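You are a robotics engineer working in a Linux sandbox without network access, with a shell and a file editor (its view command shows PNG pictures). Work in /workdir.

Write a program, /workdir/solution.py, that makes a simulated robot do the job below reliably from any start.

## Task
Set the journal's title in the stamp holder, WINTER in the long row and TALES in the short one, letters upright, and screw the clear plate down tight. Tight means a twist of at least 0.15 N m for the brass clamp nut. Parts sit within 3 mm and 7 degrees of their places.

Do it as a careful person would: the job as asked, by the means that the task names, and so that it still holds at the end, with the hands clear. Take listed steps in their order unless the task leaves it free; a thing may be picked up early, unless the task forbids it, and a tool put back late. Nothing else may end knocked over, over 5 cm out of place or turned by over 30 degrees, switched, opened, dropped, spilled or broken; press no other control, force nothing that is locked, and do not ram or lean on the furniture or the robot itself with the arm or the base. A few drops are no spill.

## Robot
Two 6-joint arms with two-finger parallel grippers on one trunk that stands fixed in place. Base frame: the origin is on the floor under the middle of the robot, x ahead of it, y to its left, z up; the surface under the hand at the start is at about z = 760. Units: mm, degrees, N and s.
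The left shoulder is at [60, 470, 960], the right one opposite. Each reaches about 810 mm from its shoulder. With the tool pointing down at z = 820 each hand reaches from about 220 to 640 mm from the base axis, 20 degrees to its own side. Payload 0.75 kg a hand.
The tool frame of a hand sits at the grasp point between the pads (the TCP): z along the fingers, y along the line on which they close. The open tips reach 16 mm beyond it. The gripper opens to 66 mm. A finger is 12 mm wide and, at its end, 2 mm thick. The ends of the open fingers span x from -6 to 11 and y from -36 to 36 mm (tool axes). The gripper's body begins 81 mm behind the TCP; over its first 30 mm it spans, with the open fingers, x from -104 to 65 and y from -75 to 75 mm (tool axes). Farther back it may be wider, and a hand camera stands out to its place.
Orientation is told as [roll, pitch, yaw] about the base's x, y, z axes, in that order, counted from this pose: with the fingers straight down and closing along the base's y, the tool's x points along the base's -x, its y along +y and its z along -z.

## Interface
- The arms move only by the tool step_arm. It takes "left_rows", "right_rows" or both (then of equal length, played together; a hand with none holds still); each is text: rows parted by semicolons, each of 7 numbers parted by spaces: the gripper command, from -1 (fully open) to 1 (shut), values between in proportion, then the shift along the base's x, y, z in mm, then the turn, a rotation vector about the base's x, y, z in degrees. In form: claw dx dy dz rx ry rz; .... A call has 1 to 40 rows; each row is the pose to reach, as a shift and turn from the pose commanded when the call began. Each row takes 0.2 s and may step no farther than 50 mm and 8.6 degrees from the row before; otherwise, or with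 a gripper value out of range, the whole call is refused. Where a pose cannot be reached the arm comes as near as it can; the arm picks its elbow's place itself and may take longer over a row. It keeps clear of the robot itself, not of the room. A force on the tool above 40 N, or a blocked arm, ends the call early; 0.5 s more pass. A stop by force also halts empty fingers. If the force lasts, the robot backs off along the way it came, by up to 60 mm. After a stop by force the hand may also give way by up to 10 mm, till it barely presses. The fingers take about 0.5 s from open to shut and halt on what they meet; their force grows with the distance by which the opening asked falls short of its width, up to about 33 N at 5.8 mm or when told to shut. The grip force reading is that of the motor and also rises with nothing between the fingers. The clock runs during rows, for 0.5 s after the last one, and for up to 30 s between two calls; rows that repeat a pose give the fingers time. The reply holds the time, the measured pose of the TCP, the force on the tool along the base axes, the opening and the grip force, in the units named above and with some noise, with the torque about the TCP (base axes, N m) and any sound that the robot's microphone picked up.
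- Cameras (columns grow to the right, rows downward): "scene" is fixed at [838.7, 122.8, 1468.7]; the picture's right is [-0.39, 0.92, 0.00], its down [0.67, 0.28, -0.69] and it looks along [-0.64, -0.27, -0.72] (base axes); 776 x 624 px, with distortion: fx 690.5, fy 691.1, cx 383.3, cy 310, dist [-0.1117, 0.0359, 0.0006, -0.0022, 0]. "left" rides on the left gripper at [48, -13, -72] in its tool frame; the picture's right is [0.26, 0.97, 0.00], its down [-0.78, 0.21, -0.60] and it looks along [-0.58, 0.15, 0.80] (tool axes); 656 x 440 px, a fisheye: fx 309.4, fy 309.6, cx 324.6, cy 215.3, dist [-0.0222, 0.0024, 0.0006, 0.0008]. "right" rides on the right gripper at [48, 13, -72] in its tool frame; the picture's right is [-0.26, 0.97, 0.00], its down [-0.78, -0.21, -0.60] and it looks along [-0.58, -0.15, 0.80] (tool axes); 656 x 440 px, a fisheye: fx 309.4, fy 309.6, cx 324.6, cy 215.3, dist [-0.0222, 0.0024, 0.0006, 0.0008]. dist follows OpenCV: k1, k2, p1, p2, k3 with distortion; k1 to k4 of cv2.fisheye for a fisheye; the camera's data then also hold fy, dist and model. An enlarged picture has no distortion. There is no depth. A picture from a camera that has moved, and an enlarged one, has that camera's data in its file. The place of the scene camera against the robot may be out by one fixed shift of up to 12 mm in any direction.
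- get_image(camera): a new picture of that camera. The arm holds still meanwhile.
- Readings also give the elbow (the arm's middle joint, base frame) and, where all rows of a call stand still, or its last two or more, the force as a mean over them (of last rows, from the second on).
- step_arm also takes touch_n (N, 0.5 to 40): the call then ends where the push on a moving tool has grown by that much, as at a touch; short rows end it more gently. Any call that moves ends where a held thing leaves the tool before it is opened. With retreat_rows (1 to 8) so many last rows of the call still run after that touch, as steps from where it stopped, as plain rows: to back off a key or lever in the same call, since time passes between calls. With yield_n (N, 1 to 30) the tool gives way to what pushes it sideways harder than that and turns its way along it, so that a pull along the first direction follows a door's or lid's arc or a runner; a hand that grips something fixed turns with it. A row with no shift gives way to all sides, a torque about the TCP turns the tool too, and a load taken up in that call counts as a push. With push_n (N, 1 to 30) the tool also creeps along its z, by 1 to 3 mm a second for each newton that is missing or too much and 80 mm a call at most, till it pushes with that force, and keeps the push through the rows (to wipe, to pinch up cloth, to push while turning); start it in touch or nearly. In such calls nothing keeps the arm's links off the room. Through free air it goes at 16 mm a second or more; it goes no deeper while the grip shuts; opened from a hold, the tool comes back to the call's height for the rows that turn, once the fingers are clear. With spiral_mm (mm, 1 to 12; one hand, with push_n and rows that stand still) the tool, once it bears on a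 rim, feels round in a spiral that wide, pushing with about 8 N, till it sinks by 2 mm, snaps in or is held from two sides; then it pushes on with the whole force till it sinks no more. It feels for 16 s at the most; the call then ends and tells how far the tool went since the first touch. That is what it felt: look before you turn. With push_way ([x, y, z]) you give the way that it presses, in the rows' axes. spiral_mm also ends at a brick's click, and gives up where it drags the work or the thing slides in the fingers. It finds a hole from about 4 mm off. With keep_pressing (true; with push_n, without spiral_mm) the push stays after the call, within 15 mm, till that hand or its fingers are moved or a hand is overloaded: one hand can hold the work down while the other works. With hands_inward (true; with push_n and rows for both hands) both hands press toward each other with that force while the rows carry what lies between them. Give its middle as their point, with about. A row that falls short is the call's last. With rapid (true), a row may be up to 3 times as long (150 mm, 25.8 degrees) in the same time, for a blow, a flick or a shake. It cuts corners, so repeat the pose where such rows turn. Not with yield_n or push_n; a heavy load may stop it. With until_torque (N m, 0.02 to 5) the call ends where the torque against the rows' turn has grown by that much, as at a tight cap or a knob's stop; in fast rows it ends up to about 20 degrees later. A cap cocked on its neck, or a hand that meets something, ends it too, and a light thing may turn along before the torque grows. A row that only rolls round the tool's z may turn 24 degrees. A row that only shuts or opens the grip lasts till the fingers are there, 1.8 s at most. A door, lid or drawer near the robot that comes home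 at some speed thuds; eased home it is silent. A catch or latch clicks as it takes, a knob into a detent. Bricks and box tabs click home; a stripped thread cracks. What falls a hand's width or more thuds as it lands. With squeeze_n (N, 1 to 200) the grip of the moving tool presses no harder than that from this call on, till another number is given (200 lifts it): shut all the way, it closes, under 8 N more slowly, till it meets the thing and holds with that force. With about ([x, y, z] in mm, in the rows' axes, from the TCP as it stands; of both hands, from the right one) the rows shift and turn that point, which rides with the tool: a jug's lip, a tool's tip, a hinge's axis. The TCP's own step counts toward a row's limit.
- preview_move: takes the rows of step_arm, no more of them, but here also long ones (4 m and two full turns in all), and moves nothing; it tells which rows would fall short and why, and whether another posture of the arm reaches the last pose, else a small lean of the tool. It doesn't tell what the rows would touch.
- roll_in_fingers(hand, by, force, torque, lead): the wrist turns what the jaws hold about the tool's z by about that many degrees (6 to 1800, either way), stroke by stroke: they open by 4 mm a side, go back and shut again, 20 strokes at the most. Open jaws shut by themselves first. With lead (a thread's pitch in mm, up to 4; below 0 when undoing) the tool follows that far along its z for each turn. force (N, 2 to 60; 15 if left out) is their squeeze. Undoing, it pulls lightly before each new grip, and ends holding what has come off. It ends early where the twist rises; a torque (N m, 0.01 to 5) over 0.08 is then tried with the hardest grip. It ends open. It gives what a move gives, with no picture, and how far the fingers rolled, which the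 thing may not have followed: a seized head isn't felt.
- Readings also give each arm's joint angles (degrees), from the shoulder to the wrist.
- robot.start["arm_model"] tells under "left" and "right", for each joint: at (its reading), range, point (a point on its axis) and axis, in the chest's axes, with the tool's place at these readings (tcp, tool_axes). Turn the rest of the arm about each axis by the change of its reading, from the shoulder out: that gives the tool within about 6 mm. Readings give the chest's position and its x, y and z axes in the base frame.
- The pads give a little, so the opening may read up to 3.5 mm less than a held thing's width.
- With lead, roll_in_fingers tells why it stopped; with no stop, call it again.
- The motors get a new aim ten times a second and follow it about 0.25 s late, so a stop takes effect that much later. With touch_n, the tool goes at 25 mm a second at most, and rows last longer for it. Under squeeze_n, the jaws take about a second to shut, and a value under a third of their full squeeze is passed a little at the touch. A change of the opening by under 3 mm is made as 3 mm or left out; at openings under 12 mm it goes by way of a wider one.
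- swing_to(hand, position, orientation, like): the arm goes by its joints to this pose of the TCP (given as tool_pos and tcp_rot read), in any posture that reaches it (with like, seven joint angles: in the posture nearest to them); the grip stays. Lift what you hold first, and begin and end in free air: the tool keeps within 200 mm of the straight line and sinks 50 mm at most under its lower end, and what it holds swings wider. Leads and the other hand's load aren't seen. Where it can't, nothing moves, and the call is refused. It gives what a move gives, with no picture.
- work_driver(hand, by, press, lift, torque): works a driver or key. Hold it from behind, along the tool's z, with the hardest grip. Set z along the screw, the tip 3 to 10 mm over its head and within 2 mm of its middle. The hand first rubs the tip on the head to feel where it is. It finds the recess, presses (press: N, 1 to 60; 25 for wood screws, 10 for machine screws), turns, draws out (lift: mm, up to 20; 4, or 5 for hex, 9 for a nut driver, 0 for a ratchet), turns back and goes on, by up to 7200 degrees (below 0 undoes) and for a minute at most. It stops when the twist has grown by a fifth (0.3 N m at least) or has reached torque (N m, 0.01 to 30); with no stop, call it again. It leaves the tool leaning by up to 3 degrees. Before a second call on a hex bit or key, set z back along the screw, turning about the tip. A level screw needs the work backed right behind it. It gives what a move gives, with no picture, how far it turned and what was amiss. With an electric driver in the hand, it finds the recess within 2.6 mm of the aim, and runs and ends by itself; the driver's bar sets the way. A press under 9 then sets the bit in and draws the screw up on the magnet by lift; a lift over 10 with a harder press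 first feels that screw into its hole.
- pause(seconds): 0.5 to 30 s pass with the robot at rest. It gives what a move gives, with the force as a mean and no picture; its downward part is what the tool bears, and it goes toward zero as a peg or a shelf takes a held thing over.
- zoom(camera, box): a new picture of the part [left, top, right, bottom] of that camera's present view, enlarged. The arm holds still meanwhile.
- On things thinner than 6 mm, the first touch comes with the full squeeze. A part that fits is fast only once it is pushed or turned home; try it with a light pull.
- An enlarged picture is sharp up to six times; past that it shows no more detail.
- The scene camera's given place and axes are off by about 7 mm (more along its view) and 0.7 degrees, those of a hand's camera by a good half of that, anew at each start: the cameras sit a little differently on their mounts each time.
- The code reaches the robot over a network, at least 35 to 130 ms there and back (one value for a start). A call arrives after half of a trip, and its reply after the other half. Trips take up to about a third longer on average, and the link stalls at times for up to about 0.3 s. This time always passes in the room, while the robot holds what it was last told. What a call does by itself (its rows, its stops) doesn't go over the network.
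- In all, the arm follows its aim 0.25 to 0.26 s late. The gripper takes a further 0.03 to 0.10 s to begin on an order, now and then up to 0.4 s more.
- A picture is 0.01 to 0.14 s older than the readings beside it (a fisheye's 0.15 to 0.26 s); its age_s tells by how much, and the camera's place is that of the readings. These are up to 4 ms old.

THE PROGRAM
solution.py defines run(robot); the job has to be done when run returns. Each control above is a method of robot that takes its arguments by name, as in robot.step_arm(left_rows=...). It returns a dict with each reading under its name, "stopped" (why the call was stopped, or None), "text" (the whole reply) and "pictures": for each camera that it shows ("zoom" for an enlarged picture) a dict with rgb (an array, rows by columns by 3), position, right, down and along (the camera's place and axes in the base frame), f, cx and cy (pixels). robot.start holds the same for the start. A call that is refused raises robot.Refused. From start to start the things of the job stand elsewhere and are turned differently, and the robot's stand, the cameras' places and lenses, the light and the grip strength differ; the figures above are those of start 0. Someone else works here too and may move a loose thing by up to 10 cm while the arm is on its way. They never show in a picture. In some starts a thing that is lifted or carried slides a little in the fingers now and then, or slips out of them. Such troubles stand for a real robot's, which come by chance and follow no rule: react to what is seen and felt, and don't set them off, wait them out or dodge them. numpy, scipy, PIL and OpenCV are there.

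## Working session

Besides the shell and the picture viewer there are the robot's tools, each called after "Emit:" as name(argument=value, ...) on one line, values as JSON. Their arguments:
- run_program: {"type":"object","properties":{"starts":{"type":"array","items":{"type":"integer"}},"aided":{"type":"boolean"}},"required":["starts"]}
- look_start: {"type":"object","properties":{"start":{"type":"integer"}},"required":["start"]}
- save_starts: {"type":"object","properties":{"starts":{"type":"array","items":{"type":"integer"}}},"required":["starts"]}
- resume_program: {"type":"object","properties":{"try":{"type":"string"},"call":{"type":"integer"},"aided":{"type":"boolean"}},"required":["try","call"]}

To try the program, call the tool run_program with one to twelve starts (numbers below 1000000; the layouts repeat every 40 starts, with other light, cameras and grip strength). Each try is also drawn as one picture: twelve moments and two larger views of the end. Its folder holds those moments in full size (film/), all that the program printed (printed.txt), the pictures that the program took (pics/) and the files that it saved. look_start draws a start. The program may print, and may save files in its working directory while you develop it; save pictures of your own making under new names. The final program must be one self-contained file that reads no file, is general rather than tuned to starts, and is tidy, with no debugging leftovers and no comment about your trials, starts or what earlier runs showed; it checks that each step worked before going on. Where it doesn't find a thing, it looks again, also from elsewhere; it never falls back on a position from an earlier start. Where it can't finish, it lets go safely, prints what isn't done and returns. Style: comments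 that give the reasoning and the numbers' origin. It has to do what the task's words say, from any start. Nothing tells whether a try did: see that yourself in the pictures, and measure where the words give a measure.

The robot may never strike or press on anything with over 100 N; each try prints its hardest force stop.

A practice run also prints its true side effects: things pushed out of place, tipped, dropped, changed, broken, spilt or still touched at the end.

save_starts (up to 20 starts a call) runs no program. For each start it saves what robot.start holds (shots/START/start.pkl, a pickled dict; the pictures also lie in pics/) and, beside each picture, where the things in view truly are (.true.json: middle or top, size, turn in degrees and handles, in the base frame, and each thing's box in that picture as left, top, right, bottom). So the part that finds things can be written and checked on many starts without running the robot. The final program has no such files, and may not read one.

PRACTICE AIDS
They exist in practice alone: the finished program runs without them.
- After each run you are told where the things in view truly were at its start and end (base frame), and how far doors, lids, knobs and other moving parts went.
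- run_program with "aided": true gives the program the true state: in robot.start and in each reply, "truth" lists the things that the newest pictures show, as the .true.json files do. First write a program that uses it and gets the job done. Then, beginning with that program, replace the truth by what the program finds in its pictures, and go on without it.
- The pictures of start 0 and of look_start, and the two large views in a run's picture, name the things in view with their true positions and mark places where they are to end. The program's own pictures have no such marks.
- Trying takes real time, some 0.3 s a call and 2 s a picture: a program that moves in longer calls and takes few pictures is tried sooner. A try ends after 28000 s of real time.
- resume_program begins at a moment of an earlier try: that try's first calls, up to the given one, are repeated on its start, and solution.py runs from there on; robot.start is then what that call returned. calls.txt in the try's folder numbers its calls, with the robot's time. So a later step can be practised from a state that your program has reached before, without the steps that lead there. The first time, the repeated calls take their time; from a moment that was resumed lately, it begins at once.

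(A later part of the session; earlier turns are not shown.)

```bash
cd /workdir; sed -n 1720,2060p solution.py
```

```text
            arm.travel(raised(rest @ inverse(held), 30))
            if labelled:
                # A hand that leans back sees the label too much aslant; touch has to do then.
                with contextlib.suppress(Trouble):
                    held = self.in_hand(arm.look(CLOSE), held)
            goal = rest @ inverse(held)
            arm.glide((raised(goal, 22), 4), (raised(goal, 12), 4))
            if arm.lower(raised(goal, -10), 3) < 17:
                return
        raise Trouble("the hand or its load met something above the table")

    def insert(self, arm, held, place):
        """Puts the held stamp down to the floor of a pocket; returns the pocket's pose."""
        # One slanting view is least sure along the row, so the last tries aim a little to either side.
        for aside in (0, 0, 1.3, -1.3):
            # From here the foot clears the set stamps by 16 mm, even if it has slid.
            arm.travel(raised(self.holder @ place @ inverse(held), 58))
            view = arm.look(CLOSE)
            held = self.in_hand(view, held)
            self.follow_holder([view], [at(view.tool @ held, STAMP)])
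            goal, foot = self.holder @ place @ pose((aside, 0, 0)) @ inverse(held), at(held, (0, 0, -42))
            # The gap to a neighbour is 3 mm; the pocket's rim is RAILS - FLOOR above the goal.
            arm.settle(raised(goal, 49), foot, 1.5)
            if arm.lower(raised(goal, RAILS - FLOOR + 12), 7) < 3:
                arm.settle(raised(goal, RAILS - FLOOR + 6), foot)
                left = arm.lower(goal)
                # The rubber foot is narrower than the wood, which may catch on the rim.
                for radius in (1.5, 2.2, 3):
                    if 4 < left < RAILS - FLOOR - 2.5:
                        arm.stir(radius)
                        left = arm.lower(goal)
                if left < 6:
                    return self.holder @ place
            arm.glide((raised(arm.aim, 20), 4))
        raise Trouble("a stamp does not go into its pocket")

    def set_letters(self):
        """Moves stamps till the title is set, and reads it over after the last move."""
        changed = False
        for _ in range(60):
            step = self.next_move()
            if step is not None:
                stamp, (_, arm, grasp, goal) = step
                changed |= self.move_stamp(stamp, arm, grasp, goal)
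            elif changed:
                self.find_holder(self.holder)
                changed = False
            else:
                return
        raise Trouble("the stamps do not stay where they are put")

    # ------------------------------------------------------------ the plate

    def plate_near(self, views, near):
        frame, share, count = fit(views, near, plate_edges, (4, 4, 4, 0.1, 0.1, 3), (6, 3, 1.5, 0.7))
        if share < 0.55 or count < 40:
            raise Trouble("the clear plate is not where it should be")
        return frame

    def take_plate(self, place):
        """Picks the plate up so that it can be put in that place; returns its pose in the hand."""
        arm = self.right
        arm.opening = WIDE_OPEN
        if self.plate is None:
            raise Trouble("the clear plate was not found")
        views = [view for x in (-60, 60) for heading in (-90, 90)
                 for view in self.look_at(arm, at(self.plate, (x, 0, 0)), 150, heading)]
        self.plate = self.plate_near(views, self.plate)
        # The tips pass under the plate if it lies on its ribs; on the table they must stay higher.
        higher, obstacles = max(0, TABLE + 1 + PLATE_DEPTH - self.plate[2, 3]), self.obstacles(self.plate)
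        choice = cheapest((effort(arm, grasp, raised(plate, higher + 3), obstacles)
                           + effort(arm, grasp, place, Obstacles([])), grasp, plate)
                          for grasp in PLATE_GRASPS for plate in (self.plate, self.plate @ flat(0, 0, 0, 180)))
        if choice is None:
            raise Trouble("the clear plate is out of reach")
        _, grasp, plate = choice
        arm.opening = grasp.opening
        arm.travel(raised(plate @ grasp.tool, 45))
        self.plate_near([arm.look(BEHIND)], plate)
        self.plate = None
        gripped = raised(plate, higher)
        return self.take(arm, gripped, grasp, PLATE_DEPTH, [gripped]) @ pose((0, 0, -higher))

    def lay_plate(self):
        arm, place = self.right, pose((0, 0, PLATE_HIGH))
        held = self.take_plate(self.holder @ place)
        for _ in range(3):
            arm.travel(raised(self.holder @ place @ inverse(held), 40))
            view = arm.look(BEHIND)
            # If it is not to be seen, touch has to tell whether it has slid in the fingers.
            seen = held_plate(view, view.tool @ held)
            held = held if seen is None else inverse(view.tool) @ seen
            self.follow_holder([arm.look(WIDE)])
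            goal = self.holder @ place @ inverse(held)
            # The studs stand 17.5 mm over the stamps, and the plate's holes leave 2 mm round them.
            arm.settle(raised(goal, 27), held[:3, 3], 0.7, 0.3)
            left = arm.lower(goal)
            for radius in (2, 3.5):
                if left > 3:
                    arm.stir(radius)
                    left = arm.lower(goal)
            # With one end on a stud it would be 7 mm too high.
            if left < 6:
                break
            arm.glide((raised(arm.aim, 20), 4))
        else:
            raise Trouble("the clear plate does not go over the studs")
        self.let_go(arm, WIDE_OPEN)
        self.find_holder(self.holder)
        if not self.covered:
            raise Trouble("the clear plate is not on the holder")

    # ------------------------------------------------------------ the nuts

    def nut_near(self, view, near, reach=6):
        """The upright nut that a view shows near a pose; it is given the same turn."""
        view = view.unmasked()
        fits = [fit([view], guess, nut_top, (6, 6, 8, 0.1, 0.1, 0.1), (4, 2, 1, 0.6))
                for guess in [near] + [frame for _, frame, _ in brass_in(view)]]
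        for frame, share, _ in sorted(fits, key=lambda result: -result[1]):
            if share > 0.55 and length(frame[:3, 3] - near[:3, 3]) < reach:
                return pose(frame[:3, 3], near[:3, :3])
        raise Trouble("a nut is not where it should be")

    def over_stud(self, x):
        """The place of a nut that is down on its stud, turned so that the hand's camera sees the title."""
        places = [self.holder @ flat(x, 0, NUT_HIGH, 90 - 90 * np.sign(x) + yaw)
                  for yaw in (0, 30, -30, 60, -60)]
        place = next((place for place in places if self.right.reaches(place @ NUT_GRASP.tool)), None)
        if place is None:
            raise Trouble("a stud is out of reach")
        return place

    def gap_under(self, nut):
        """How far a nut on a stud is from being down on the plate."""
        return nut[2, 3] - self.holder[2, 3] - NUT_HIGH

    def take_nut(self, arm, nut, frame, grasp, depth):
        """Picks up a loose nut, taken as turned like that frame; returns its pose in the hand."""
        self.use(arm).opening = 50
        arm.travel(raised(frame @ grasp.tool, 36))
        if not is_lying(frame):
            frame = self.nut_near(arm.look(CLOSE), frame, 15)
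        self.nuts = [other for other in self.nuts if other is not nut]
        return self.take(arm, frame, grasp, depth, [frame])

    def nearest_nut(self):
        """The upright nut that is easiest for the right hand, as (cost, nut, its pose turned to suit)."""
        options = []
        for nut, yaw in itertools.product(self.nuts, range(-180, 180, 30)):
            if not is_lying(nut):
                turned = flat(*nut[:3, 3], yaw)
                cost = effort(self.right, NUT_GRASP, turned, self.obstacles(nut)) + 0.01 * abs(yaw)
                options.append((cost, nut, turned))
        return cheapest(options)

    def fetch_nut(self):
        """Brings a nut that is out of easy reach, or has fallen over, to a free spot nearby."""
        for nut in self.nuts:
            # A nut may have rolled anywhere, also close to things that have no part in the job.
            clutter = self.clutter[length(self.clutter - nut[:3, 3]) > 45]
            move = Planner(self.arms, self.obstacles(nut, clutter=clutter), self.table).fetch_nut(nut)
            if move:
                _, arm, grasp, rest, frame = move
                self.set_down(arm, self.take_nut(arm, nut, frame, grasp, FETCHING_DEPTH), rest, False)
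                self.let_go(arm, grasp.opening)
                self.find_nut(rest)
                return

    def fit_nut(self, x):
        """Puts a loose nut on the stud at x."""
        # One that is upside down takes two quarter turns, and at worst a move to free room before each.
        for _ in range(4):
            if self.nearest_nut() is None:
                self.fetch_nut()
        choice, arm = self.nearest_nut(), self.right
        if choice is None:
            raise Trouble("no nut was found, or could be reached")
        held = self.take_nut(arm, *choice[1:], NUT_GRASP, NUT_DEPTH)
        # The bore leaves a millimetre round the stud, and the aim scatters by nearly as much. So
        # after two misses the nut is tried to each side; stirring would tip it in the fingers.
        for aside in ((0, 0), (0, 0), (0, -0.9), (0, 0.9), (-0.9, 0), (0.9, 0)):
            # A little inward of the stud more of the title is in view.
            inward = pose(-0.4 * x * self.holder[:3, 0])
            arm.travel(raised(inward @ self.over_stud(x) @ inverse(held), 45))
            view = arm.look(WIDE)
            held = inverse(view.tool) @ self.nut_near(view, view.tool @ held, 10)
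            self.follow_holder([view], [at(view.tool @ held, NUT)])
            goal = self.over_stud(x) @ pose((*aside, 0)) @ inverse(held)
            arm.travel(raised(goal, 45))
            arm.settle(raised(goal, 20), held[:3, 3], 0.7)
            arm.lower(raised(goal, 3.5), 3)
            # On the thread the nut is seen 5 to 7.7 mm over its place, on the stud's tip 9 and more.
            view = arm.look(CLOSE)
            nut = self.nut_near(view, view.tool @ held)
            if self.gap_under(nut) < 8.3:
                self.let_go(arm, NUT_GRASP.opening + 8)
                return
            arm.glide((raised(arm.aim, 20), 4))
        raise Trouble("a nut does not go onto its stud")

    def centre_on(self, nut, x):
        """Winds the hand back for a stroke and centres it on the nut at stud x; returns the nut's pose."""
        arm = self.right
        arm.grip(NUT_GRASP.opening + 12)
        arm.twist(-STROKE / 2, 20)
        nut = self.nut_near(arm.look(CLOSE), flat(*nut[:3, 3], yaw_of(arm.aim) + 180))
        # Each stroke drags this end of the holder by a millimetre, round a point near the other.
        dx, dy, _ = (nut[:3, 3] - at(self.holder, (-0.65 * x, 0, 0))) * np.sign(x)
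        self.holder = flat(*nut[:2, 3], self.holder[2, 3], angle_of(dy, dx)) @ pose((-x, 0, 0))
        goal = nut @ NUT_GRASP.tool
        arm.renew_command()
        arm.settle(goal, PINCH, 0.8, 5)
        arm.lower(raised(goal, 0.5), 2)
        return nut

    def stroke(self, x, angle, gap):
        """Turns the nut at x on by up to that angle; returns the angle turned, and whether it is tight."""
        arm = self.right
        self.shut(arm, NUT_GRASP)
        if gap > 4.5:
            # A light push, so that the thread takes. A stretched arm floats up by as much
            # as 7 mm while it circles, which would lift a loose nut off.
            arm.glide((raised(arm.aim, -3 - 0.4 * arm.stretch(arm.aim)), 4))
        # The fingers slip at 0.011 N m for each newton of their grip, which is 20 N or more.
        aim = np.clip(0.009 * arm.reply["right_finger_force"], TIGHT + 0.05, TIGHT + 0.1)
        turned, tight, twists, narrowest, start = 0, False, [], arm.width, arm.tool @ pose(PINCH)
        while turned < angle and not tight:
            # A free nut takes up to 0.1 N m; on the plate that grows by up to 0.004 a degree.
            step = min(105 if gap > 3 else 5 if x in self.seated else 20, angle - turned)
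            arm.roll(step)
            turned, narrowest = turned + step, min(narrowest, arm.width)
            twists.append(arm.torque)
            if arm.torque > 0.115 and gap <= 3:
                self.seated.add(x)
            # Single readings scatter by 0.03 N m, so three are averaged. One will do if the
            # fingers then slip: the corners of the nut's twelve facets push them 0.8 mm apart.
            slipped = arm.width > narrowest + 0.5 and max(twists[-4:]) > TIGHT + 0.025
            self.twists[x] = max(twists[-4:]) if slipped else sum(twists[-3:]) / 3
            tight = slipped or self.twists[x] > aim
            # Fingers that slip also roll off sideways, and would drag the holder along.
            if apart(arm.tool @ pose(PINCH), start) > (3 if x in self.seated else 4.5):
                break
        arm.twist(arm.joints[5], 8)
        return turned, tight

    def nut_on(self, x):
        """Looks at the stud at x; returns the pose of the nut on it, or None."""
        arm = self.use(self.right)
        arm.opening = 50
        arm.travel(raised(self.over_stud(x) @ NUT_GRASP.tool, 40))
        with contextlib.suppress(Trouble):
            return self.nut_near(arm.look(CLOSE), raised(self.over_stud(x), 3), 10)
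        return None

    def screw(self, x, spare=None):
        """Screws a nut down at x: tight, or till a spare gap is left under it."""
        arm, nut = self.right, self.nut_on(x)
        if nut is None:
            self.fit_nut(x)
            nut = self.nut_on(x)
        if nut is None:
            raise Trouble("a nut did not stay on its stud")
        arm.grip(NUT_GRASP.opening)
        self.reach_down(arm, nut @ NUT_GRASP.tool, NUT_DEPTH)
        for _ in range(18):
            nut = self.centre_on(nut, x)
            gap = self.gap_under(nut)
            if spare is not None and gap < spare + 0.25:
                break
            angle = STROKE if spare is None else min(STROKE, 360 * (gap - spare) / LEAD)
            turned, tight = self.stroke(x, angle, gap)
            nut = raised(nut, -LEAD * turned / 360)
            if tight and gap - LEAD * turned / 360 > 3:
                raise Trouble("a nut is stiff before it is down on the plate")
            if tight:
                break
        else:
            raise Trouble("a nut does not get tight")
        self.let_go(arm, NUT_GRASP.opening + 8)

    def clamp(self):
        """The studs stand beyond the stamps, so one nut alone would tip the plate: the first
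        stops just short of it. Then both are tightened, and the other is tried once more."""
        self.screw(STUD_X, spare=1.0)
        for x in (-STUD_X, STUD_X, -STUD_X):
            self.screw(x)

    # ------------------------------------------------------------ the whole

    def withdraw(self):
        """Puts down what is in the hand, and takes the hand up out of the way."""
        arm = self.working
        if self.load is not None and arm.width > 8:
            grasp, rests = self.load
            goal = min(rests, key=lambda rest: effort(arm, grasp, rest, self.obstacles())) @ grasp.tool
            arm.travel(raised(goal, 30))
            arm.lower(raised(goal, -10), 3)
        self.let_go(arm, min(arm.width + 9, WIDE_OPEN))
        arm.travel(overhead(arm.aim))

    def attempt(self):
        """Takes stock and does what is left to do."""
        for arm in self.arms:
            if arm.command is None:
                self.use(arm).anchor()
        self.survey()
        if not self.covered:
            self.draw_holder()
            self.set_letters()
            # Again, in case a stamp stood in its way.
            self.draw_holder()
            self.lay_plate()
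        self.clamp()

    def left_to_do(self):
        if self.covered:
            return "screwing the plate down tight"
        placed = [] if self.holder is None else self.title_in(self.holder)
        letters = [f"setting {place[0]}" for place in TITLE if place not in placed]
        return ", ".join(letters + ["laying the plate on", "screwing it down"])


def run(robot):
    job, troubles, done = Job(robot), [], False
    # After a trouble the job is taken up from a fresh look, unless that has stopped helping.
    while not done and len(troubles) < 16 and not (len(troubles) > 3 and len(set(troubles[-4:])) == 1):
        try:
            job.attempt()
            done = True
        except (Trouble, robot.Refused) as trouble:
            print(f"Trouble: {trouble}.")
            troubles.append(str(trouble))
            with contextlib.suppress(Trouble, robot.Refused):
                job.withdraw()
    with contextlib.suppress(Trouble, robot.Refused):
        job.working.park()
    if done:
        print("The title is set, and clamped with {:.2f} and {:.2f} N m.".format(*job.twists.values()))
    else:
        print(f"Not done: {job.left_to_do()}.")
```

Emit:
run_program(starts=[481,484,487,490,493,496,499,502,505,509,512,517], aided=false)

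```text
start 481: the program ran to its end; ended at 2177 s after 1135 calls; force stops 0; side effects: none; picture: runs/045_start481/film.png
truly, at the start (base frame, mm): letter a stamp middle [416.0, 153.0, 787.0], turned -90.0 degrees; letter e stamp middle [416.0, 85.0, 787.0], turned -90.0 degrees; letter e stamp middle [416.0, 51.0, 787.0], turned -90.0 degrees; letter i stamp middle [472.0, 56.0, 781.0], turned -136.0 degrees; letter l stamp middle [448.0, 177.0, 781.0], turned -57.0 degrees; letter n stamp middle [370.0, 85.0, 787.0], turned -90.0 degrees; letter r stamp middle [324.0, 153.0, 787.0], turned -90.0 degrees; letter s stamp middle [324.0, 119.0, 787.0], turned -90.0 degrees; letter t stamp middle [324.0, 85.0, 787.0], turned -90.0 degrees; letter t stamp middle [324.0, 51.0, 787.0], turned -90.0 degrees; letter w stamp middle [307.0, -12.0, 781.0], turned -10.0 degrees; clear clamp plate middle [377.0, -360.0, 779.0], turned -93.0 degrees; brass clamp nut middle [318.0, -355.0, 775.0], turned 68.0 degrees; brass clamp nut middle [315.0, -407.0, 775.0], turned -159.0 degrees; letter d stamp middle [416.0, 119.0, 787.0], turned -90.0 degrees; letter o stamp middle [370.0, 51.0, 787.0], turned -90.0 degrees
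truly, at the end (base frame, mm): letter a stamp middle [419.0, -125.0, 789.0], turned -89.0 degrees; letter e stamp middle [420.0, -159.0, 789.0], turned -89.0 degrees; letter e stamp middle [456.0, -167.0, 789.0], turned -90.0 degrees; letter i stamp middle [455.0, -116.0, 789.0], turned -89.0 degrees; letter l stamp middle [419.0, -142.0, 789.0], turned -89.0 degrees; letter n stamp middle [455.0, -133.0, 789.0], turned -89.0 degrees; letter r stamp middle [456.0, -184.0, 789.0], turned -89.0 degrees; letter s stamp middle [420.0, -177.0, 789.0], turned -89.0 degrees; letter t stamp middle [419.0, -107.0, 789.0], turned -89.0 degrees; letter t stamp middle [455.0, -150.0, 789.0], turned -89.0 degrees; letter w stamp middle [455.0, -99.0, 789.0], turned -89.0 degrees; clear clamp plate middle [436.0, -142.0, 813.0], turned -90.0 degrees; brass clamp nut middle [437.0, -66.0, 822.0], turned -95.0 degrees; brass clamp nut middle [438.0, -218.0, 823.0], turned 152.0 degrees; small parts board middle [349.0, -358.0, 768.0], turned -93.0 degrees; letter d stamp middle [416.0, 119.0, 787.0], turned -90.0 degrees
truly, parts that move: journal cover turns from 0 (shut) to 192 (open) degrees: -0 at the start, -0 to -0 on the way, -0 at the end; third journal page turns from 0 (shut) to 178 (open) degrees: -0 at the start, -0 to -0 on the way, -0 at the end; front leaf of the bethlehem card turns from 0 (shut) to 180 (open) degrees: -0 at the start, -0 to -0 on the way, -0 at the end; front leaf of the blue best-wishes card turns from 0 (shut) to 180 (open) degrees: -0 at the start, -0 to -0 on the way, -0 at the end
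The title is set, and clamped with 0.25 and 0.27 N m.

start 484: the program ran to its end; ended at 1712 s after 937 calls; force stops 0; side effects: none; picture: runs/045_start484/film.png
truly, at the start (base frame, mm): letter a stamp middle [416.0, 53.0, 787.0], turned -90.0 degrees; letter e stamp middle [500.0, -23.0, 781.0], turned 79.0 degrees; letter e stamp middle [416.0, -49.0, 787.0], turned -90.0 degrees; letter i stamp middle [446.0, 48.0, 781.0], turned -18.0 degrees; letter l stamp middle [370.0, 19.0, 787.0], turned -90.0 degrees; letter n stamp middle [370.0, -15.0, 787.0], turned -90.0 degrees; letter r stamp middle [324.0, 53.0, 787.0], turned -90.0 degrees; letter s stamp middle [324.0, 19.0, 787.0], turned -90.0 degrees; letter t stamp middle [324.0, -15.0, 787.0], turned -90.0 degrees; letter t stamp middle [324.0, -49.0, 787.0], turned -90.0 degrees; letter w stamp middle [324.0, -83.0, 787.0], turned -90.0 degrees; clear clamp plate middle [388.0, -475.0, 779.0], turned -90.0 degrees; brass clamp nut middle [476.0, -443.0, 767.0], turned 152.0 degrees; brass clamp nut middle [306.0, -471.0, 775.0], turned -111.0 degrees; letter d stamp middle [416.0, 19.0, 787.0], turned -90.0 degrees; letter stand middle [370.0, -15.0, 768.0], turned -90.0 degrees
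truly, at the end (base frame, mm): letter a stamp middle [422.0, -223.0, 789.0], turned -90.0 degrees; letter e stamp middle [458.0, -266.0, 789.0], turned -90.0 degrees; letter e stamp middle [422.0, -258.0, 789.0], turned -90.0 degrees; letter i stamp middle [458.0, -214.0, 789.0], turned -90.0 degrees; letter l stamp middle [422.0, -240.0, 789.0], turned -90.0 degrees; letter n stamp middle [458.0, -232.0, 789.0], turned -90.0 degrees; letter r stamp middle [458.0, -284.0, 789.0], turned -90.0 degrees; letter s stamp middle [422.0, -275.0, 789.0], turned -90.0 degrees; letter t stamp middle [422.0, -206.0, 789.0], turned -90.0 degrees; letter t stamp middle [458.0, -249.0, 789.0], turned -89.0 degrees; letter w stamp middle [458.0, -197.0, 789.0], turned -90.0 degrees; clear clamp plate middle [440.0, -240.0, 813.0], turned 90.0 degrees; brass clamp nut middle [441.0, -164.0, 823.0], turned 113.0 degrees; brass clamp nut middle [440.0, -316.0, 823.0], turned -116.0 degrees; small parts board middle [360.0, -475.0, 768.0], turned -90.0 degrees; stamp holder middle [440.0, -240.0, 793.0], turned -90.0 degrees
truly, parts that move: journal cover turns from 0 (shut) to 192 (open) degrees: -0 at the start, -0 to -0 on the way, -0 at the end; third journal page turns from 0 (shut) to 178 (open) degrees: -0 at the start, -0 to -0 on the way, -0 at the end; front leaf of the bethlehem card turns from 0 (shut) to 180 (open) degrees: -0 at the start, -0 to -0 on the way, -0 at the end
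The title is set, and clamped with 0.25 and 0.26 N m.

start 487: the program ran to its end; ended at 2216 s after 1203 calls; force stops 0; side effects: none; picture: runs/045_start487/film.png
truly, at the start (base frame, mm): letter a stamp middle [416.0, 153.0, 787.0], turned -90.0 degrees; letter e stamp middle [465.0, 119.0, 767.0], turned 180.0 degrees; letter e stamp middle [416.0, 51.0, 787.0], turned -90.0 degrees; letter i stamp middle [370.0, 153.0, 787.0], turned -90.0 degrees; letter l stamp middle [370.0, 119.0, 787.0], turned -90.0 degrees; letter n stamp middle [370.0, 85.0, 787.0], turned -90.0 degrees; letter r stamp middle [324.0, 153.0, 787.0], turned -90.0 degrees; letter s stamp middle [471.0, 54.0, 781.0], turned 67.0 degrees; letter t stamp middle [448.0, 178.0, 781.0], turned 12.0 degrees; letter t stamp middle [324.0, 51.0, 787.0], turned -90.0 degrees; letter w stamp middle [324.0, 17.0, 787.0], turned -90.0 degrees; clear clamp plate middle [374.0, -364.0, 779.0], turned -96.0 degrees; brass clamp nut middle [447.0, -400.0, 767.0], turned -168.0 degrees; brass clamp nut middle [317.0, -349.0, 775.0], turned -141.0 degrees; stamp holder middle [440.0, -140.0, 793.0], turned -90.0 degrees; letter p stamp middle [370.0, 17.0, 787.0], turned -90.0 degrees
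truly, at the end (base frame, mm): letter a stamp middle [424.0, -123.0, 789.0], turned -92.0 degrees; letter e stamp middle [423.0, -158.0, 789.0], turned -91.0 degrees; letter e stamp middle [459.0, -167.0, 789.0], turned -91.0 degrees; letter i stamp middle [460.0, -116.0, 789.0], turned -91.0 degrees; letter l stamp middle [424.0, -140.0, 789.0], turned -91.0 degrees; letter n stamp middle [460.0, -133.0, 789.0], turned -91.0 degrees; letter r stamp middle [459.0, -184.0, 789.0], turned -91.0 degrees; letter s stamp middle [423.0, -175.0, 789.0], turned -91.0 degrees; letter t stamp middle [425.0, -106.0, 789.0], turned -92.0 degrees; letter t stamp middle [460.0, -150.0, 789.0], turned -92.0 degrees; letter w stamp middle [461.0, -99.0, 789.0], turned -91.0 degrees; clear clamp plate middle [441.0, -141.0, 813.0], turned -92.0 degrees; brass clamp nut middle [444.0, -65.0, 822.0], turned 20.0 degrees; brass clamp nut middle [440.0, -217.0, 823.0], turned 165.0 degrees; small parts board middle [346.0, -360.0, 768.0], turned -96.0 degrees; letter d stamp middle [416.0, 119.0, 787.0], turned -90.0 degrees
truly, parts that move: journal cover turns from 0 (shut) to 192 (open) degrees: -0 at the start, -0 to -0 on the way, -0 at the end; third journal page turns from 0 (shut) to 178 (open) degrees: -0 at the start, -0 to -0 on the way, -0 at the end; front leaf of the bethlehem card turns from 0 (shut) to 180 (open) degrees: -0 at the start, -0 to -0 on the way, -0 at the end; front leaf of the blue best-wishes card turns from 0 (shut) to 180 (open) degrees: -0 at the start, -0 to -0 on the way, -0 at the end; front leaf of the birthday card turns from 0 (shut) to 180 (open) degrees: -0 at the start, -0 to -0 on the way, -0 at the end
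The title is set, and clamped with 0.27 and 0.36 N m.

start 490: the program ran to its end; ended at 2301 s after 1207 calls; force stops 0; side effects: none; picture: runs/045_start490/film.png
truly, at the start (base frame, mm): letter a stamp middle [406.0, 156.0, 787.0], turned -91.0 degrees; letter e stamp middle [405.0, 88.0, 787.0], turned -91.0 degrees; letter e stamp middle [493.0, 61.0, 781.0], turned -24.0 degrees; letter i stamp middle [360.0, 156.0, 787.0], turned -91.0 degrees; letter l stamp middle [360.0, 122.0, 787.0], turned -91.0 degrees; letter n stamp middle [450.0, 116.0, 781.0], turned 8.0 degrees; letter r stamp middle [453.0, 61.0, 767.0], turned -4.0 degrees; letter s stamp middle [314.0, 123.0, 787.0], turned -91.0 degrees; letter t stamp middle [481.0, 160.0, 781.0], turned -88.0 degrees; letter t stamp middle [313.0, 55.0, 787.0], turned -91.0 degrees; letter w stamp middle [312.0, 21.0, 787.0], turned -91.0 degrees; clear clamp plate middle [380.0, -351.0, 779.0], turned -90.0 degrees; brass clamp nut middle [309.0, -428.0, 775.0], turned 22.0 degrees; brass clamp nut middle [457.0, -386.0, 767.0], turned -23.0 degrees; letter o stamp middle [359.0, 54.0, 787.0], turned -91.0 degrees; letter d stamp middle [406.0, 122.0, 787.0], turned -91.0 degrees
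truly, at the end (base frame, mm): letter a stamp middle [422.0, -122.0, 789.0], turned -93.0 degrees; letter e stamp middle [457.0, -166.0, 789.0], turned -93.0 degrees; letter e stamp middle [422.0, -156.0, 789.0], turned -92.0 degrees; letter i stamp middle [459.0, -115.0, 789.0], turned -92.0 degrees; letter l stamp middle [422.0, -139.0, 789.0], turned -93.0 degrees; letter n stamp middle [458.0, -132.0, 789.0], turned -92.0 degrees; letter r stamp middle [456.0, -183.0, 789.0], turned -93.0 degrees; letter s stamp middle [421.0, -174.0, 789.0], turned -92.0 degrees; letter t stamp middle [424.0, -105.0, 789.0], turned -93.0 degrees; letter t stamp middle [458.0, -150.0, 789.0], turned -92.0 degrees; letter w stamp middle [460.0, -98.0, 789.0], turned -93.0 degrees; clear clamp plate middle [440.0, -139.0, 813.0], turned 87.0 degrees; brass clamp nut middle [437.0, -216.0, 824.0], turned -41.0 degrees; brass clamp nut middle [443.0, -64.0, 822.0], turned 136.0 degrees; small parts board middle [352.0, -351.0, 768.0], turned -90.0 degrees; letter d stamp middle [405.0, 122.0, 787.0], turned -91.0 degrees
truly, parts that move: journal cover turns from 0 (shut) to 192 (open) degrees: -0 at the start, -0 to -0 on the way, -0 at the end; third journal page turns from 0 (shut) to 178 (open) degrees: -0 at the start, -0 to -0 on the way, -0 at the end; front leaf of the bethlehem card turns from 0 (shut) to 180 (open) degrees: -0 at the start, -0 to -0 on the way, -0 at the end; front leaf of the gold-bordered star card turns from 0 (shut) to 180 (open) degrees: -0 at the start, -0 to -0 on the way, -0 at the end; front leaf of the blue best-wishes card turns from 0 (shut) to 180 (open) degrees: -0 at the start, -0 to -0 on the way, -0 at the end; front leaf of the birthday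 card turns from 0 (shut) to 180 (open) degrees: -0 at the start, -0 to -0 on the way, -0 at the end
The title is set, and clamped with 0.28 and 0.37 N m.

start 493: the program ran to its end; ended at 1928 s after 1036 calls; force stops 0; side effects: none; picture: runs/045_start493/film.png
truly, at the start (base frame, mm): letter a stamp middle [449.0, -13.0, 781.0], turned -48.0 degrees; letter e stamp middle [416.0, -15.0, 787.0], turned -90.0 degrees; letter e stamp middle [416.0, -49.0, 787.0], turned -90.0 degrees; letter i stamp middle [370.0, 53.0, 787.0], turned -90.0 degrees; letter l stamp middle [370.0, 19.0, 787.0], turned -90.0 degrees; letter n stamp middle [499.0, 55.0, 781.0], turned -143.0 degrees; letter r stamp middle [324.0, 53.0, 787.0], turned -90.0 degrees; letter s stamp middle [324.0, 19.0, 787.0], turned -90.0 degrees; letter t stamp middle [324.0, -15.0, 787.0], turned -90.0 degrees; letter t stamp middle [324.0, -49.0, 787.0], turned -90.0 degrees; letter w stamp middle [317.0, -124.0, 767.0], turned -123.0 degrees; clear clamp plate middle [388.0, -475.0, 779.0], turned -90.0 degrees; brass clamp nut middle [475.0, -444.0, 767.0], turned -29.0 degrees; brass clamp nut middle [325.0, -439.0, 775.0], turned -72.0 degrees; letter d stamp middle [416.0, 19.0, 787.0], turned -90.0 degrees; letter o stamp middle [370.0, -49.0, 787.0], turned -90.0 degrees
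truly, at the end (base frame, mm): letter a stamp middle [423.0, -225.0, 789.0], turned -91.0 degrees; letter e stamp middle [458.0, -268.0, 789.0], turned -91.0 degrees; letter e stamp middle [422.0, -260.0, 789.0], turned -90.0 degrees; letter i stamp middle [459.0, -217.0, 789.0], turned -91.0 degrees; letter l stamp middle [423.0, -243.0, 789.0], turned -90.0 degrees; letter n stamp middle [458.0, -235.0, 789.0], turned 89.0 degrees; letter r stamp middle [458.0, -286.0, 789.0], turned -91.0 degrees; letter s stamp middle [422.0, -277.0, 789.0], turned -91.0 degrees; letter t stamp middle [423.0, -208.0, 789.0], turned -91.0 degrees; letter t stamp middle [459.0, -251.0, 789.0], turned -91.0 degrees; letter w stamp middle [459.0, -200.0, 789.0], turned -91.0 degrees; clear clamp plate middle [440.0, -242.0, 813.0], turned 89.0 degrees; brass clamp nut middle [442.0, -167.0, 822.0], turned 143.0 degrees; brass clamp nut middle [439.0, -319.0, 824.0], turned -155.0 degrees; small parts board middle [360.0, -475.0, 768.0], turned -90.0 degrees; stamp holder middle [441.0, -243.0, 793.0], turned -91.0 degrees
truly, parts that move: journal cover turns from 0 (shut) to 192 (open) degrees: -0 at the start, -0 to -0 on the way, -0 at the end; front leaf of the bethlehem card turns from 0 (shut) to 180 (open) degrees: -0 at the start, -0 to -0 on the way, -0 at the end
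The title is set, and clamped with 0.25 and 0.29 N m.

start 496: the program ran to its end; ended at 1750 s after 982 calls; force stops 0; side effects: none; picture: runs/045_start496/film.png
truly, at the start (base frame, mm): letter a stamp middle [416.0, 53.0, 787.0], turned -90.0 degrees; letter e stamp middle [416.0, -15.0, 787.0], turned -90.0 degrees; letter e stamp middle [416.0, -49.0, 787.0], turned -90.0 degrees; letter i stamp middle [370.0, 53.0, 787.0], turned -90.0 degrees; letter l stamp middle [370.0, 19.0, 787.0], turned -90.0 degrees; letter n stamp middle [445.0, 30.0, 781.0], turned 103.0 degrees; letter r stamp middle [460.0, -22.0, 781.0], turned -90.0 degrees; letter s stamp middle [324.0, 19.0, 787.0], turned -90.0 degrees; letter t stamp middle [324.0, -15.0, 787.0], turned -90.0 degrees; letter t stamp middle [324.0, -49.0, 787.0], turned -90.0 degrees; letter w stamp middle [324.0, -83.0, 787.0], turned -90.0 degrees; clear clamp plate middle [391.0, -472.0, 779.0], turned -88.0 degrees; brass clamp nut middle [324.0, -439.0, 775.0], turned -88.0 degrees; brass clamp nut middle [334.0, -545.0, 775.0], turned 128.0 degrees; stamp holder middle [440.0, -240.0, 793.0], turned -90.0 degrees; letter o stamp middle [370.0, -49.0, 787.0], turned -90.0 degrees
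truly, at the end (base frame, mm): letter a stamp middle [423.0, -224.0, 789.0], turned -92.0 degrees; letter e stamp middle [422.0, -258.0, 789.0], turned -92.0 degrees; letter e stamp middle [458.0, -268.0, 789.0], turned -92.0 degrees; letter i stamp middle [459.0, -217.0, 789.0], turned -92.0 degrees; letter l stamp middle [423.0, -241.0, 789.0], turned -92.0 degrees; letter n stamp middle [459.0, -233.0, 789.0], turned -92.0 degrees; letter r stamp middle [458.0, -285.0, 789.0], turned -92.0 degrees; letter s stamp middle [422.0, -276.0, 789.0], turned -91.0 degrees; letter t stamp middle [424.0, -207.0, 789.0], turned -92.0 degrees; letter t stamp middle [458.0, -251.0, 789.0], turned -91.0 degrees; letter w stamp middle [460.0, -199.0, 789.0], turned -92.0 degrees; clear clamp plate middle [440.0, -241.0, 813.0], turned 88.0 degrees; brass clamp nut middle [439.0, -318.0, 823.0], turned -124.0 degrees; brass clamp nut middle [443.0, -166.0, 822.0], turned -38.0 degrees; small parts board middle [363.0, -473.0, 768.0], turned -88.0 degrees; stamp holder middle [441.0, -242.0, 793.0], turned -92.0 degrees
truly, parts that move: journal cover turns from 0 (shut) to 192 (open) degrees: -0 at the start, -0 to -0 on the way, -0 at the end; front leaf of the bethlehem card turns from 0 (shut) to 180 (open) degrees: -0 at the start, -0 to -0 on the way, -0 at the end
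The title is set, and clamped with 0.23 and 0.18 N m.

start 499: the program ran to its end; ended at 2987 s after 1628 calls; force stops 0; side effects: none; picture: runs/045_start499/film.png
truly, at the start (base frame, mm): letter a stamp middle [416.0, 53.0, 787.0], turned -90.0 degrees; letter e stamp middle [416.0, -15.0, 787.0], turned -90.0 degrees; letter e stamp middle [416.0, -49.0, 787.0], turned -90.0 degrees; letter i stamp middle [487.0, -49.0, 781.0], turned 166.0 degrees; letter l stamp middle [449.0, 55.0, 781.0], turned 105.0 degrees; letter n stamp middle [370.0, -15.0, 787.0], turned -90.0 degrees; letter r stamp middle [324.0, 53.0, 787.0], turned -90.0 degrees; letter s stamp middle [324.0, 19.0, 787.0], turned -90.0 degrees; letter t stamp middle [324.0, -15.0, 787.0], turned -90.0 degrees; letter t stamp middle [472.0, -18.0, 781.0], turned -86.0 degrees; letter w stamp middle [324.0, -83.0, 787.0], turned -90.0 degrees; clear clamp plate middle [383.0, -477.0, 779.0], turned -88.0 degrees; brass clamp nut middle [316.0, -444.0, 775.0], turned -88.0 degrees; brass clamp nut middle [470.0, -468.0, 767.0], turned -34.0 degrees; letter d stamp middle [416.0, 19.0, 787.0], turned -90.0 degrees; letter o stamp middle [370.0, -49.0, 787.0], turned -90.0 degrees
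truly, at the end (base frame, mm): letter a stamp middle [422.0, -223.0, 789.0], turned -90.0 degrees; letter e stamp middle [422.0, -258.0, 789.0], turned -90.0 degrees; letter e stamp middle [458.0, -267.0, 789.0], turned -90.0 degrees; letter i stamp middle [458.0, -215.0, 789.0], turned -90.0 degrees; letter l stamp middle [422.0, -241.0, 789.0], turned -90.0 degrees; letter n stamp middle [458.0, -232.0, 789.0], turned -90.0 degrees; letter r stamp middle [458.0, -283.0, 789.0], turned -90.0 degrees; letter s stamp middle [422.0, -275.0, 789.0], turned -92.0 degrees; letter t stamp middle [458.0, -250.0, 789.0], turned -90.0 degrees; letter t stamp middle [423.0, -207.0, 789.0], turned -90.0 degrees; letter w stamp middle [458.0, -198.0, 789.0], turned -90.0 degrees; clear clamp plate middle [448.0, -242.0, 819.0], turned 84.0 degrees; brass clamp nut middle [440.0, -317.0, 823.0], turned 72.0 degrees; brass clamp nut middle [477.0, -467.0, 767.0], turned -37.0 degrees; small parts board middle [355.0, -478.0, 768.0], turned -88.0 degrees; stamp holder middle [440.0, -241.0, 793.0], turned -90.0 degrees
truly, parts that move: journal cover turns from 0 (shut) to 192 (open) degrees: -0 at the start, -0 to -0 on the way, -0 at the end; front leaf of the bethlehem card turns from 0 (shut) to 180 (open) degrees: -0 at the start, -0 to -0 on the way, -0 at the end; flap of the cream envelope turns from 0 (shut) to 180 (open) degrees: 0.3 at the start, 0.3 to 0.3 on the way, 0.3 at the end; front leaf of the blue best-wishes card turns from 0 (shut) to 180 (open) degrees: -0 at the start, -0 to -0 on the way, -0 at the end; front leaf of the birthday card turns from 0 (shut) to 180 (open) degrees: -0 at the start, -0 to -0 on the way, -0 at the end; front leaf of the gold-bordered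 star card turns from 0 (shut) to 180 (open) degrees: -0 at the start, -0 to -0 on the way, -0 at the end
Trouble: a nut does not go onto its stud.
Trouble: a nut does not go onto its stud.
Trouble: a nut does not go onto its stud.
Trouble: a nut does not go onto its stud.
Not done: screwing the plate down tight.

start 502: the program ran to its end; ended at 2096 s after 1157 calls; force stops 0; side effects: none; picture: runs/045_start502/film.png
truly, at the start (base frame, mm): letter a stamp middle [466.0, 103.0, 787.0], turned -90.0 degrees; letter e stamp middle [466.0, 35.0, 787.0], turned -90.0 degrees; letter e stamp middle [498.0, 15.0, 781.0], turned -144.0 degrees; letter i stamp middle [420.0, 103.0, 787.0], turned -90.0 degrees; letter l stamp middle [420.0, 69.0, 787.0], turned -90.0 degrees; letter n stamp middle [542.0, 21.0, 781.0], turned -41.0 degrees; letter r stamp middle [374.0, 103.0, 787.0], turned -90.0 degrees; letter s stamp middle [374.0, 69.0, 787.0], turned -90.0 degrees; letter t stamp middle [374.0, 35.0, 787.0], turned -90.0 degrees; letter t stamp middle [374.0, 1.0, 787.0], turned -90.0 degrees; letter w stamp middle [374.0, -33.0, 787.0], turned -90.0 degrees; clear clamp plate middle [420.0, -435.0, 779.0], turned -96.0 degrees; brass clamp nut middle [358.0, -393.0, 775.0], turned -96.0 degrees; brass clamp nut middle [517.0, -458.0, 767.0], turned 141.0 degrees; letter o stamp middle [420.0, 1.0, 787.0], turned -90.0 degrees; letter d stamp middle [466.0, 69.0, 787.0], turned -90.0 degrees
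truly, at the end (base frame, mm): letter a stamp middle [471.0, -175.0, 789.0], turned -89.0 degrees; letter e stamp middle [508.0, -217.0, 789.0], turned -89.0 degrees; letter e stamp middle [471.0, -209.0, 789.0], turned -89.0 degrees; letter i stamp middle [507.0, -165.0, 789.0], turned -89.0 degrees; letter l stamp middle [471.0, -192.0, 789.0], turned -89.0 degrees; letter n stamp middle [507.0, -183.0, 789.0], turned -89.0 degrees; letter r stamp middle [508.0, -234.0, 789.0], turned -89.0 degrees; letter s stamp middle [472.0, -226.0, 789.0], turned -89.0 degrees; letter t stamp middle [470.0, -157.0, 789.0], turned -89.0 degrees; letter t stamp middle [507.0, -200.0, 789.0], turned -89.0 degrees; letter w stamp middle [506.0, -148.0, 789.0], turned -89.0 degrees; clear clamp plate middle [490.0, -191.0, 813.0], turned 91.0 degrees; brass clamp nut middle [490.0, -267.0, 822.0], turned -3.0 degrees; brass clamp nut middle [488.0, -115.0, 823.0], turned -154.0 degrees; small parts board middle [392.0, -431.0, 768.0], turned -96.0 degrees; stamp holder middle [489.0, -191.0, 793.0], turned -89.0 degrees
truly, parts that move: journal cover turns from 0 (shut) to 192 (open) degrees: -0 at the start, -0 to -0 on the way, -0 at the end
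The title is set, and clamped with 0.26 and 0.31 N m.

start 505: the program ran to its end; ended at 1872 s after 1030 calls; force stops 0; side effects: none; picture: runs/045_start505/film.png
truly, at the start (base frame, mm): letter a stamp middle [416.0, 103.0, 787.0], turned -90.0 degrees; letter e stamp middle [416.0, 35.0, 787.0], turned -90.0 degrees; letter e stamp middle [500.0, 31.0, 781.0], turned 83.0 degrees; letter i stamp middle [466.0, 29.0, 767.0], turned 125.0 degrees; letter l stamp middle [370.0, 69.0, 787.0], turned -90.0 degrees; letter n stamp middle [370.0, 35.0, 787.0], turned -90.0 degrees; letter r stamp middle [324.0, 103.0, 787.0], turned -90.0 degrees; letter s stamp middle [324.0, 69.0, 787.0], turned -90.0 degrees; letter t stamp middle [324.0, 35.0, 787.0], turned -90.0 degrees; letter t stamp middle [324.0, 1.0, 787.0], turned -90.0 degrees; letter w stamp middle [324.0, -33.0, 787.0], turned -90.0 degrees; clear clamp plate middle [388.0, -425.0, 779.0], turned -90.0 degrees; brass clamp nut middle [309.0, -456.0, 775.0], turned 24.0 degrees; brass clamp nut middle [468.0, -382.0, 767.0], turned -90.0 degrees; letter d stamp middle [416.0, 69.0, 787.0], turned -90.0 degrees; letter o stamp middle [370.0, 1.0, 787.0], turned -90.0 degrees
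truly, at the end (base frame, mm): letter a stamp middle [423.0, -173.0, 789.0], turned -92.0 degrees; letter e stamp middle [457.0, -217.0, 789.0], turned -92.0 degrees; letter e stamp middle [422.0, -207.0, 789.0], turned -92.0 degrees; letter i stamp middle [460.0, -165.0, 789.0], turned -92.0 degrees; letter l stamp middle [423.0, -190.0, 789.0], turned -92.0 degrees; letter n stamp middle [459.0, -182.0, 789.0], turned -92.0 degrees; letter r stamp middle [457.0, -234.0, 789.0], turned -92.0 degrees; letter s stamp middle [421.0, -224.0, 789.0], turned -92.0 degrees; letter t stamp middle [424.0, -155.0, 789.0], turned -92.0 degrees; letter t stamp middle [459.0, -199.0, 789.0], turned -92.0 degrees; letter w stamp middle [460.0, -148.0, 789.0], turned -92.0 degrees; clear clamp plate middle [440.0, -190.0, 813.0], turned 88.0 degrees; brass clamp nut middle [438.0, -266.0, 823.0], turned -37.0 degrees; brass clamp nut middle [444.0, -114.0, 822.0], turned 104.0 degrees; small parts board middle [360.0, -425.0, 768.0], turned -90.0 degrees; stamp holder middle [441.0, -190.0, 793.0], turned -92.0 degrees
truly, parts that move: journal cover turns from 0 (shut) to 192 (open) degrees: -0 at the start, -0 to -0 on the way, -0 at the end; front leaf of the bethlehem card turns from 0 (shut) to 180 (open) degrees: -0 at the start, -0 to -0 on the way, -0 at the end; front leaf of the blue best-wishes card turns from 0 (shut) to 180 (open) degrees: -0 at the start, -0 to -0 on the way, -0 at the end; front leaf of the birthday card turns from 0 (shut) to 180 (open) degrees: -0 at the start, -0 to -0 on the way, -0 at the end
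The title is set, and clamped with 0.31 and 0.26 N m.

start 509: the program ran to its end; ended at 1810 s after 1010 calls; force stops 0; side effects: none; picture: runs/045_start509/film.png
truly, at the start (base frame, mm): letter a stamp middle [401.0, 60.0, 787.0], turned -90.0 degrees; letter e stamp middle [478.0, -21.0, 781.0], turned -59.0 degrees; letter e stamp middle [400.0, -42.0, 787.0], turned -90.0 degrees; letter i stamp middle [355.0, 60.0, 787.0], turned -90.0 degrees; letter l stamp middle [447.0, -35.0, 781.0], turned 142.0 degrees; letter n stamp middle [354.0, -8.0, 787.0], turned -90.0 degrees; letter r stamp middle [309.0, 61.0, 787.0], turned -90.0 degrees; letter s stamp middle [308.0, 27.0, 787.0], turned -90.0 degrees; letter t stamp middle [308.0, -7.0, 787.0], turned -90.0 degrees; letter t stamp middle [308.0, -41.0, 787.0], turned -90.0 degrees; letter w stamp middle [308.0, -75.0, 787.0], turned -90.0 degrees; clear clamp plate middle [402.0, -461.0, 779.0], turned -89.0 degrees; brass clamp nut middle [331.0, -447.0, 775.0], turned 136.0 degrees; brass clamp nut middle [336.0, -497.0, 775.0], turned -89.0 degrees; letter d stamp middle [400.0, 26.0, 787.0], turned -90.0 degrees; letter o stamp middle [354.0, -42.0, 787.0], turned -90.0 degrees
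truly, at the end (base frame, mm): letter a stamp middle [425.0, -224.0, 789.0], turned -91.0 degrees; letter e stamp middle [425.0, -258.0, 789.0], turned -91.0 degrees; letter e stamp middle [461.0, -267.0, 789.0], turned -91.0 degrees; letter i stamp middle [461.0, -216.0, 789.0], turned -91.0 degrees; letter l stamp middle [425.0, -241.0, 789.0], turned -91.0 degrees; letter n stamp middle [461.0, -233.0, 789.0], turned -91.0 degrees; letter r stamp middle [461.0, -284.0, 789.0], turned -91.0 degrees; letter s stamp middle [425.0, -275.0, 789.0], turned -91.0 degrees; letter t stamp middle [426.0, -207.0, 789.0], turned -91.0 degrees; letter t stamp middle [461.0, -250.0, 789.0], turned -91.0 degrees; letter w stamp middle [462.0, -199.0, 789.0], turned -91.0 degrees; clear clamp plate middle [443.0, -240.0, 813.0], turned 89.0 degrees; brass clamp nut middle [445.0, -165.0, 822.0], turned -32.0 degrees; brass clamp nut middle [442.0, -317.0, 823.0], turned -115.0 degrees; small parts board middle [374.0, -461.0, 768.0], turned -89.0 degrees; stamp holder middle [443.0, -241.0, 793.0], turned -91.0 degrees
truly, parts that move: journal cover turns from 0 (shut) to 192 (open) degrees: -0 at the start, -0 to -0 on the way, -0 at the end; third journal page turns from 0 (shut) to 178 (open) degrees: -0 at the start, -0 to -0 on the way, -0 at the end; front leaf of the bethlehem card turns from 0 (shut) to 180 (open) degrees: -0 at the start, -0 to -0 on the way, -0 at the end
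The title is set, and clamped with 0.26 and 0.26 N m.

start 512: the program ran to its end; ended at 2194 s after 1148 calls; force stops 0; side effects: none; picture: runs/045_start512/film.png
truly, at the start (base frame, mm): letter a stamp middle [409.0, 59.0, 787.0], turned -90.0 degrees; letter e stamp middle [410.0, -9.0, 787.0], turned -90.0 degrees; letter e stamp middle [485.0, -38.0, 781.0], turned 10.0 degrees; letter i stamp middle [363.0, 59.0, 787.0], turned -90.0 degrees; letter l stamp middle [318.0, -9.0, 787.0], turned 86.0 degrees; letter n stamp middle [364.0, -9.0, 787.0], turned -90.0 degrees; letter r stamp middle [317.0, 59.0, 787.0], turned -90.0 degrees; letter s stamp middle [318.0, 25.0, 787.0], turned -90.0 degrees; letter t stamp middle [447.0, 73.0, 781.0], turned 129.0 degrees; letter t stamp middle [318.0, -43.0, 787.0], turned -90.0 degrees; letter w stamp middle [318.0, -77.0, 787.0], turned -90.0 degrees; clear clamp plate middle [382.0, -477.0, 779.0], turned -93.0 degrees; brass clamp nut middle [318.0, -439.0, 775.0], turned -93.0 degrees; brass clamp nut middle [315.0, -509.0, 775.0], turned -93.0 degrees; letter d stamp middle [410.0, 25.0, 787.0], turned -90.0 degrees; letter o stamp middle [364.0, -43.0, 787.0], turned -90.0 degrees
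truly, at the end (base frame, mm): letter a stamp middle [424.0, -224.0, 789.0], turned -91.0 degrees; letter e stamp middle [423.0, -258.0, 789.0], turned -90.0 degrees; letter e stamp middle [460.0, -267.0, 789.0], turned -90.0 degrees; letter i stamp middle [460.0, -216.0, 789.0], turned -91.0 degrees; letter l stamp middle [423.0, -241.0, 789.0], turned -91.0 degrees; letter n stamp middle [459.0, -233.0, 789.0], turned -91.0 degrees; letter r stamp middle [459.0, -284.0, 789.0], turned -91.0 degrees; letter s stamp middle [423.0, -275.0, 789.0], turned -91.0 degrees; letter t stamp middle [424.0, -207.0, 789.0], turned -91.0 degrees; letter t stamp middle [459.0, -250.0, 789.0], turned -90.0 degrees; letter w stamp middle [460.0, -199.0, 789.0], turned -90.0 degrees; clear clamp plate middle [441.0, -241.0, 813.0], turned 89.0 degrees; brass clamp nut middle [443.0, -165.0, 822.0], turned 103.0 degrees; brass clamp nut middle [441.0, -317.0, 823.0], turned -141.0 degrees; small parts board middle [355.0, -476.0, 768.0], turned -93.0 degrees; stamp holder middle [442.0, -241.0, 793.0], turned -91.0 degrees
truly, parts that move: journal cover turns from 0 (shut) to 192 (open) degrees: -0 at the start, -0 to -0 on the way, -0 at the end; front leaf of the bethlehem card turns from 0 (shut) to 180 (open) degrees: -0 at the start, -0 to -0 on the way, -0 at the end; front leaf of the blue best-wishes card turns from 0 (shut) to 180 (open) degrees: -0 at the start, -0 to -0 on the way, -0 at the end; front leaf of the birthday card turns from 0 (shut) to 180 (open) degrees: -0 at the start, -0 to -0 on the way, -0 at the end
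Trouble: the right arm did not get there: stopped in row 8 (right hand): the held thing left the tool; the commanded pose is now the measured one.
The title is set, and clamped with 0.27 and 0.28 N m.

start 517: the program ran to its end; ended at 2210 s after 1167 calls; force stops 0; side effects: none; picture: runs/045_start517/film.png
truly, at the start (base frame, mm): letter a stamp middle [416.0, 153.0, 787.0], turned -90.0 degrees; letter e stamp middle [482.0, 74.0, 781.0], turned -75.0 degrees; letter e stamp middle [416.0, 51.0, 787.0], turned -90.0 degrees; letter i stamp middle [370.0, 153.0, 787.0], turned -90.0 degrees; letter l stamp middle [370.0, 119.0, 787.0], turned -90.0 degrees; letter n stamp middle [370.0, 85.0, 787.0], turned -90.0 degrees; letter r stamp middle [324.0, 153.0, 787.0], turned -90.0 degrees; letter s stamp middle [324.0, 119.0, 787.0], turned -90.0 degrees; letter t stamp middle [324.0, 85.0, 787.0], turned -90.0 degrees; letter t stamp middle [324.0, 51.0, 787.0], turned -90.0 degrees; letter w stamp middle [295.0, 97.0, 781.0], turned 97.0 degrees; clear clamp plate middle [388.0, -375.0, 779.0], turned -90.0 degrees; brass clamp nut middle [322.0, -340.0, 775.0], turned -90.0 degrees; brass clamp nut middle [464.0, -341.0, 767.0], turned -126.0 degrees; letter o stamp middle [370.0, 51.0, 787.0], turned -90.0 degrees; letter d stamp middle [416.0, 119.0, 787.0], turned -90.0 degrees
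truly, at the end (base frame, mm): letter a stamp middle [424.0, -121.0, 789.0], turned -93.0 degrees; letter e stamp middle [422.0, -155.0, 789.0], turned -93.0 degrees; letter e stamp middle [458.0, -165.0, 789.0], turned -93.0 degrees; letter i stamp middle [460.0, -114.0, 789.0], turned -93.0 degrees; letter l stamp middle [423.0, -138.0, 789.0], turned -94.0 degrees; letter n stamp middle [459.0, -132.0, 789.0], turned -94.0 degrees; letter r stamp middle [457.0, -183.0, 789.0], turned -94.0 degrees; letter s stamp middle [421.0, -172.0, 789.0], turned -93.0 degrees; letter t stamp middle [425.0, -104.0, 789.0], turned -94.0 degrees; letter t stamp middle [458.0, -148.0, 789.0], turned -93.0 degrees; letter w stamp middle [461.0, -97.0, 789.0], turned -93.0 degrees; clear clamp plate middle [440.0, -138.0, 813.0], turned 86.0 degrees; brass clamp nut middle [436.0, -215.0, 823.0], turned -92.0 degrees; brass clamp nut middle [446.0, -63.0, 822.0], turned 43.0 degrees; small parts board middle [360.0, -375.0, 768.0], turned -90.0 degrees; letter d stamp middle [416.0, 119.0, 787.0], turned -90.0 degrees
truly, parts that move: journal cover turns from 0 (shut) to 192 (open) degrees: -0 at the start, -0 to -0 on the way, -0 at the end; front leaf of the bethlehem card turns from 0 (shut) to 180 (open) degrees: -0 at the start, -0 to -0 on the way, -0 at the end; flap of the cream envelope turns from 0 (shut) to 180 (open) degrees: 0.3 at the start, 0.3 to 0.3 on the way, 0.3 at the end; front leaf of the blue best-wishes card turns from 0 (shut) to 180 (open) degrees: -0 at the start, -0 to -0 on the way, -0 at the end
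The title is set, and clamped with 0.25 and 0.27 N m.
```

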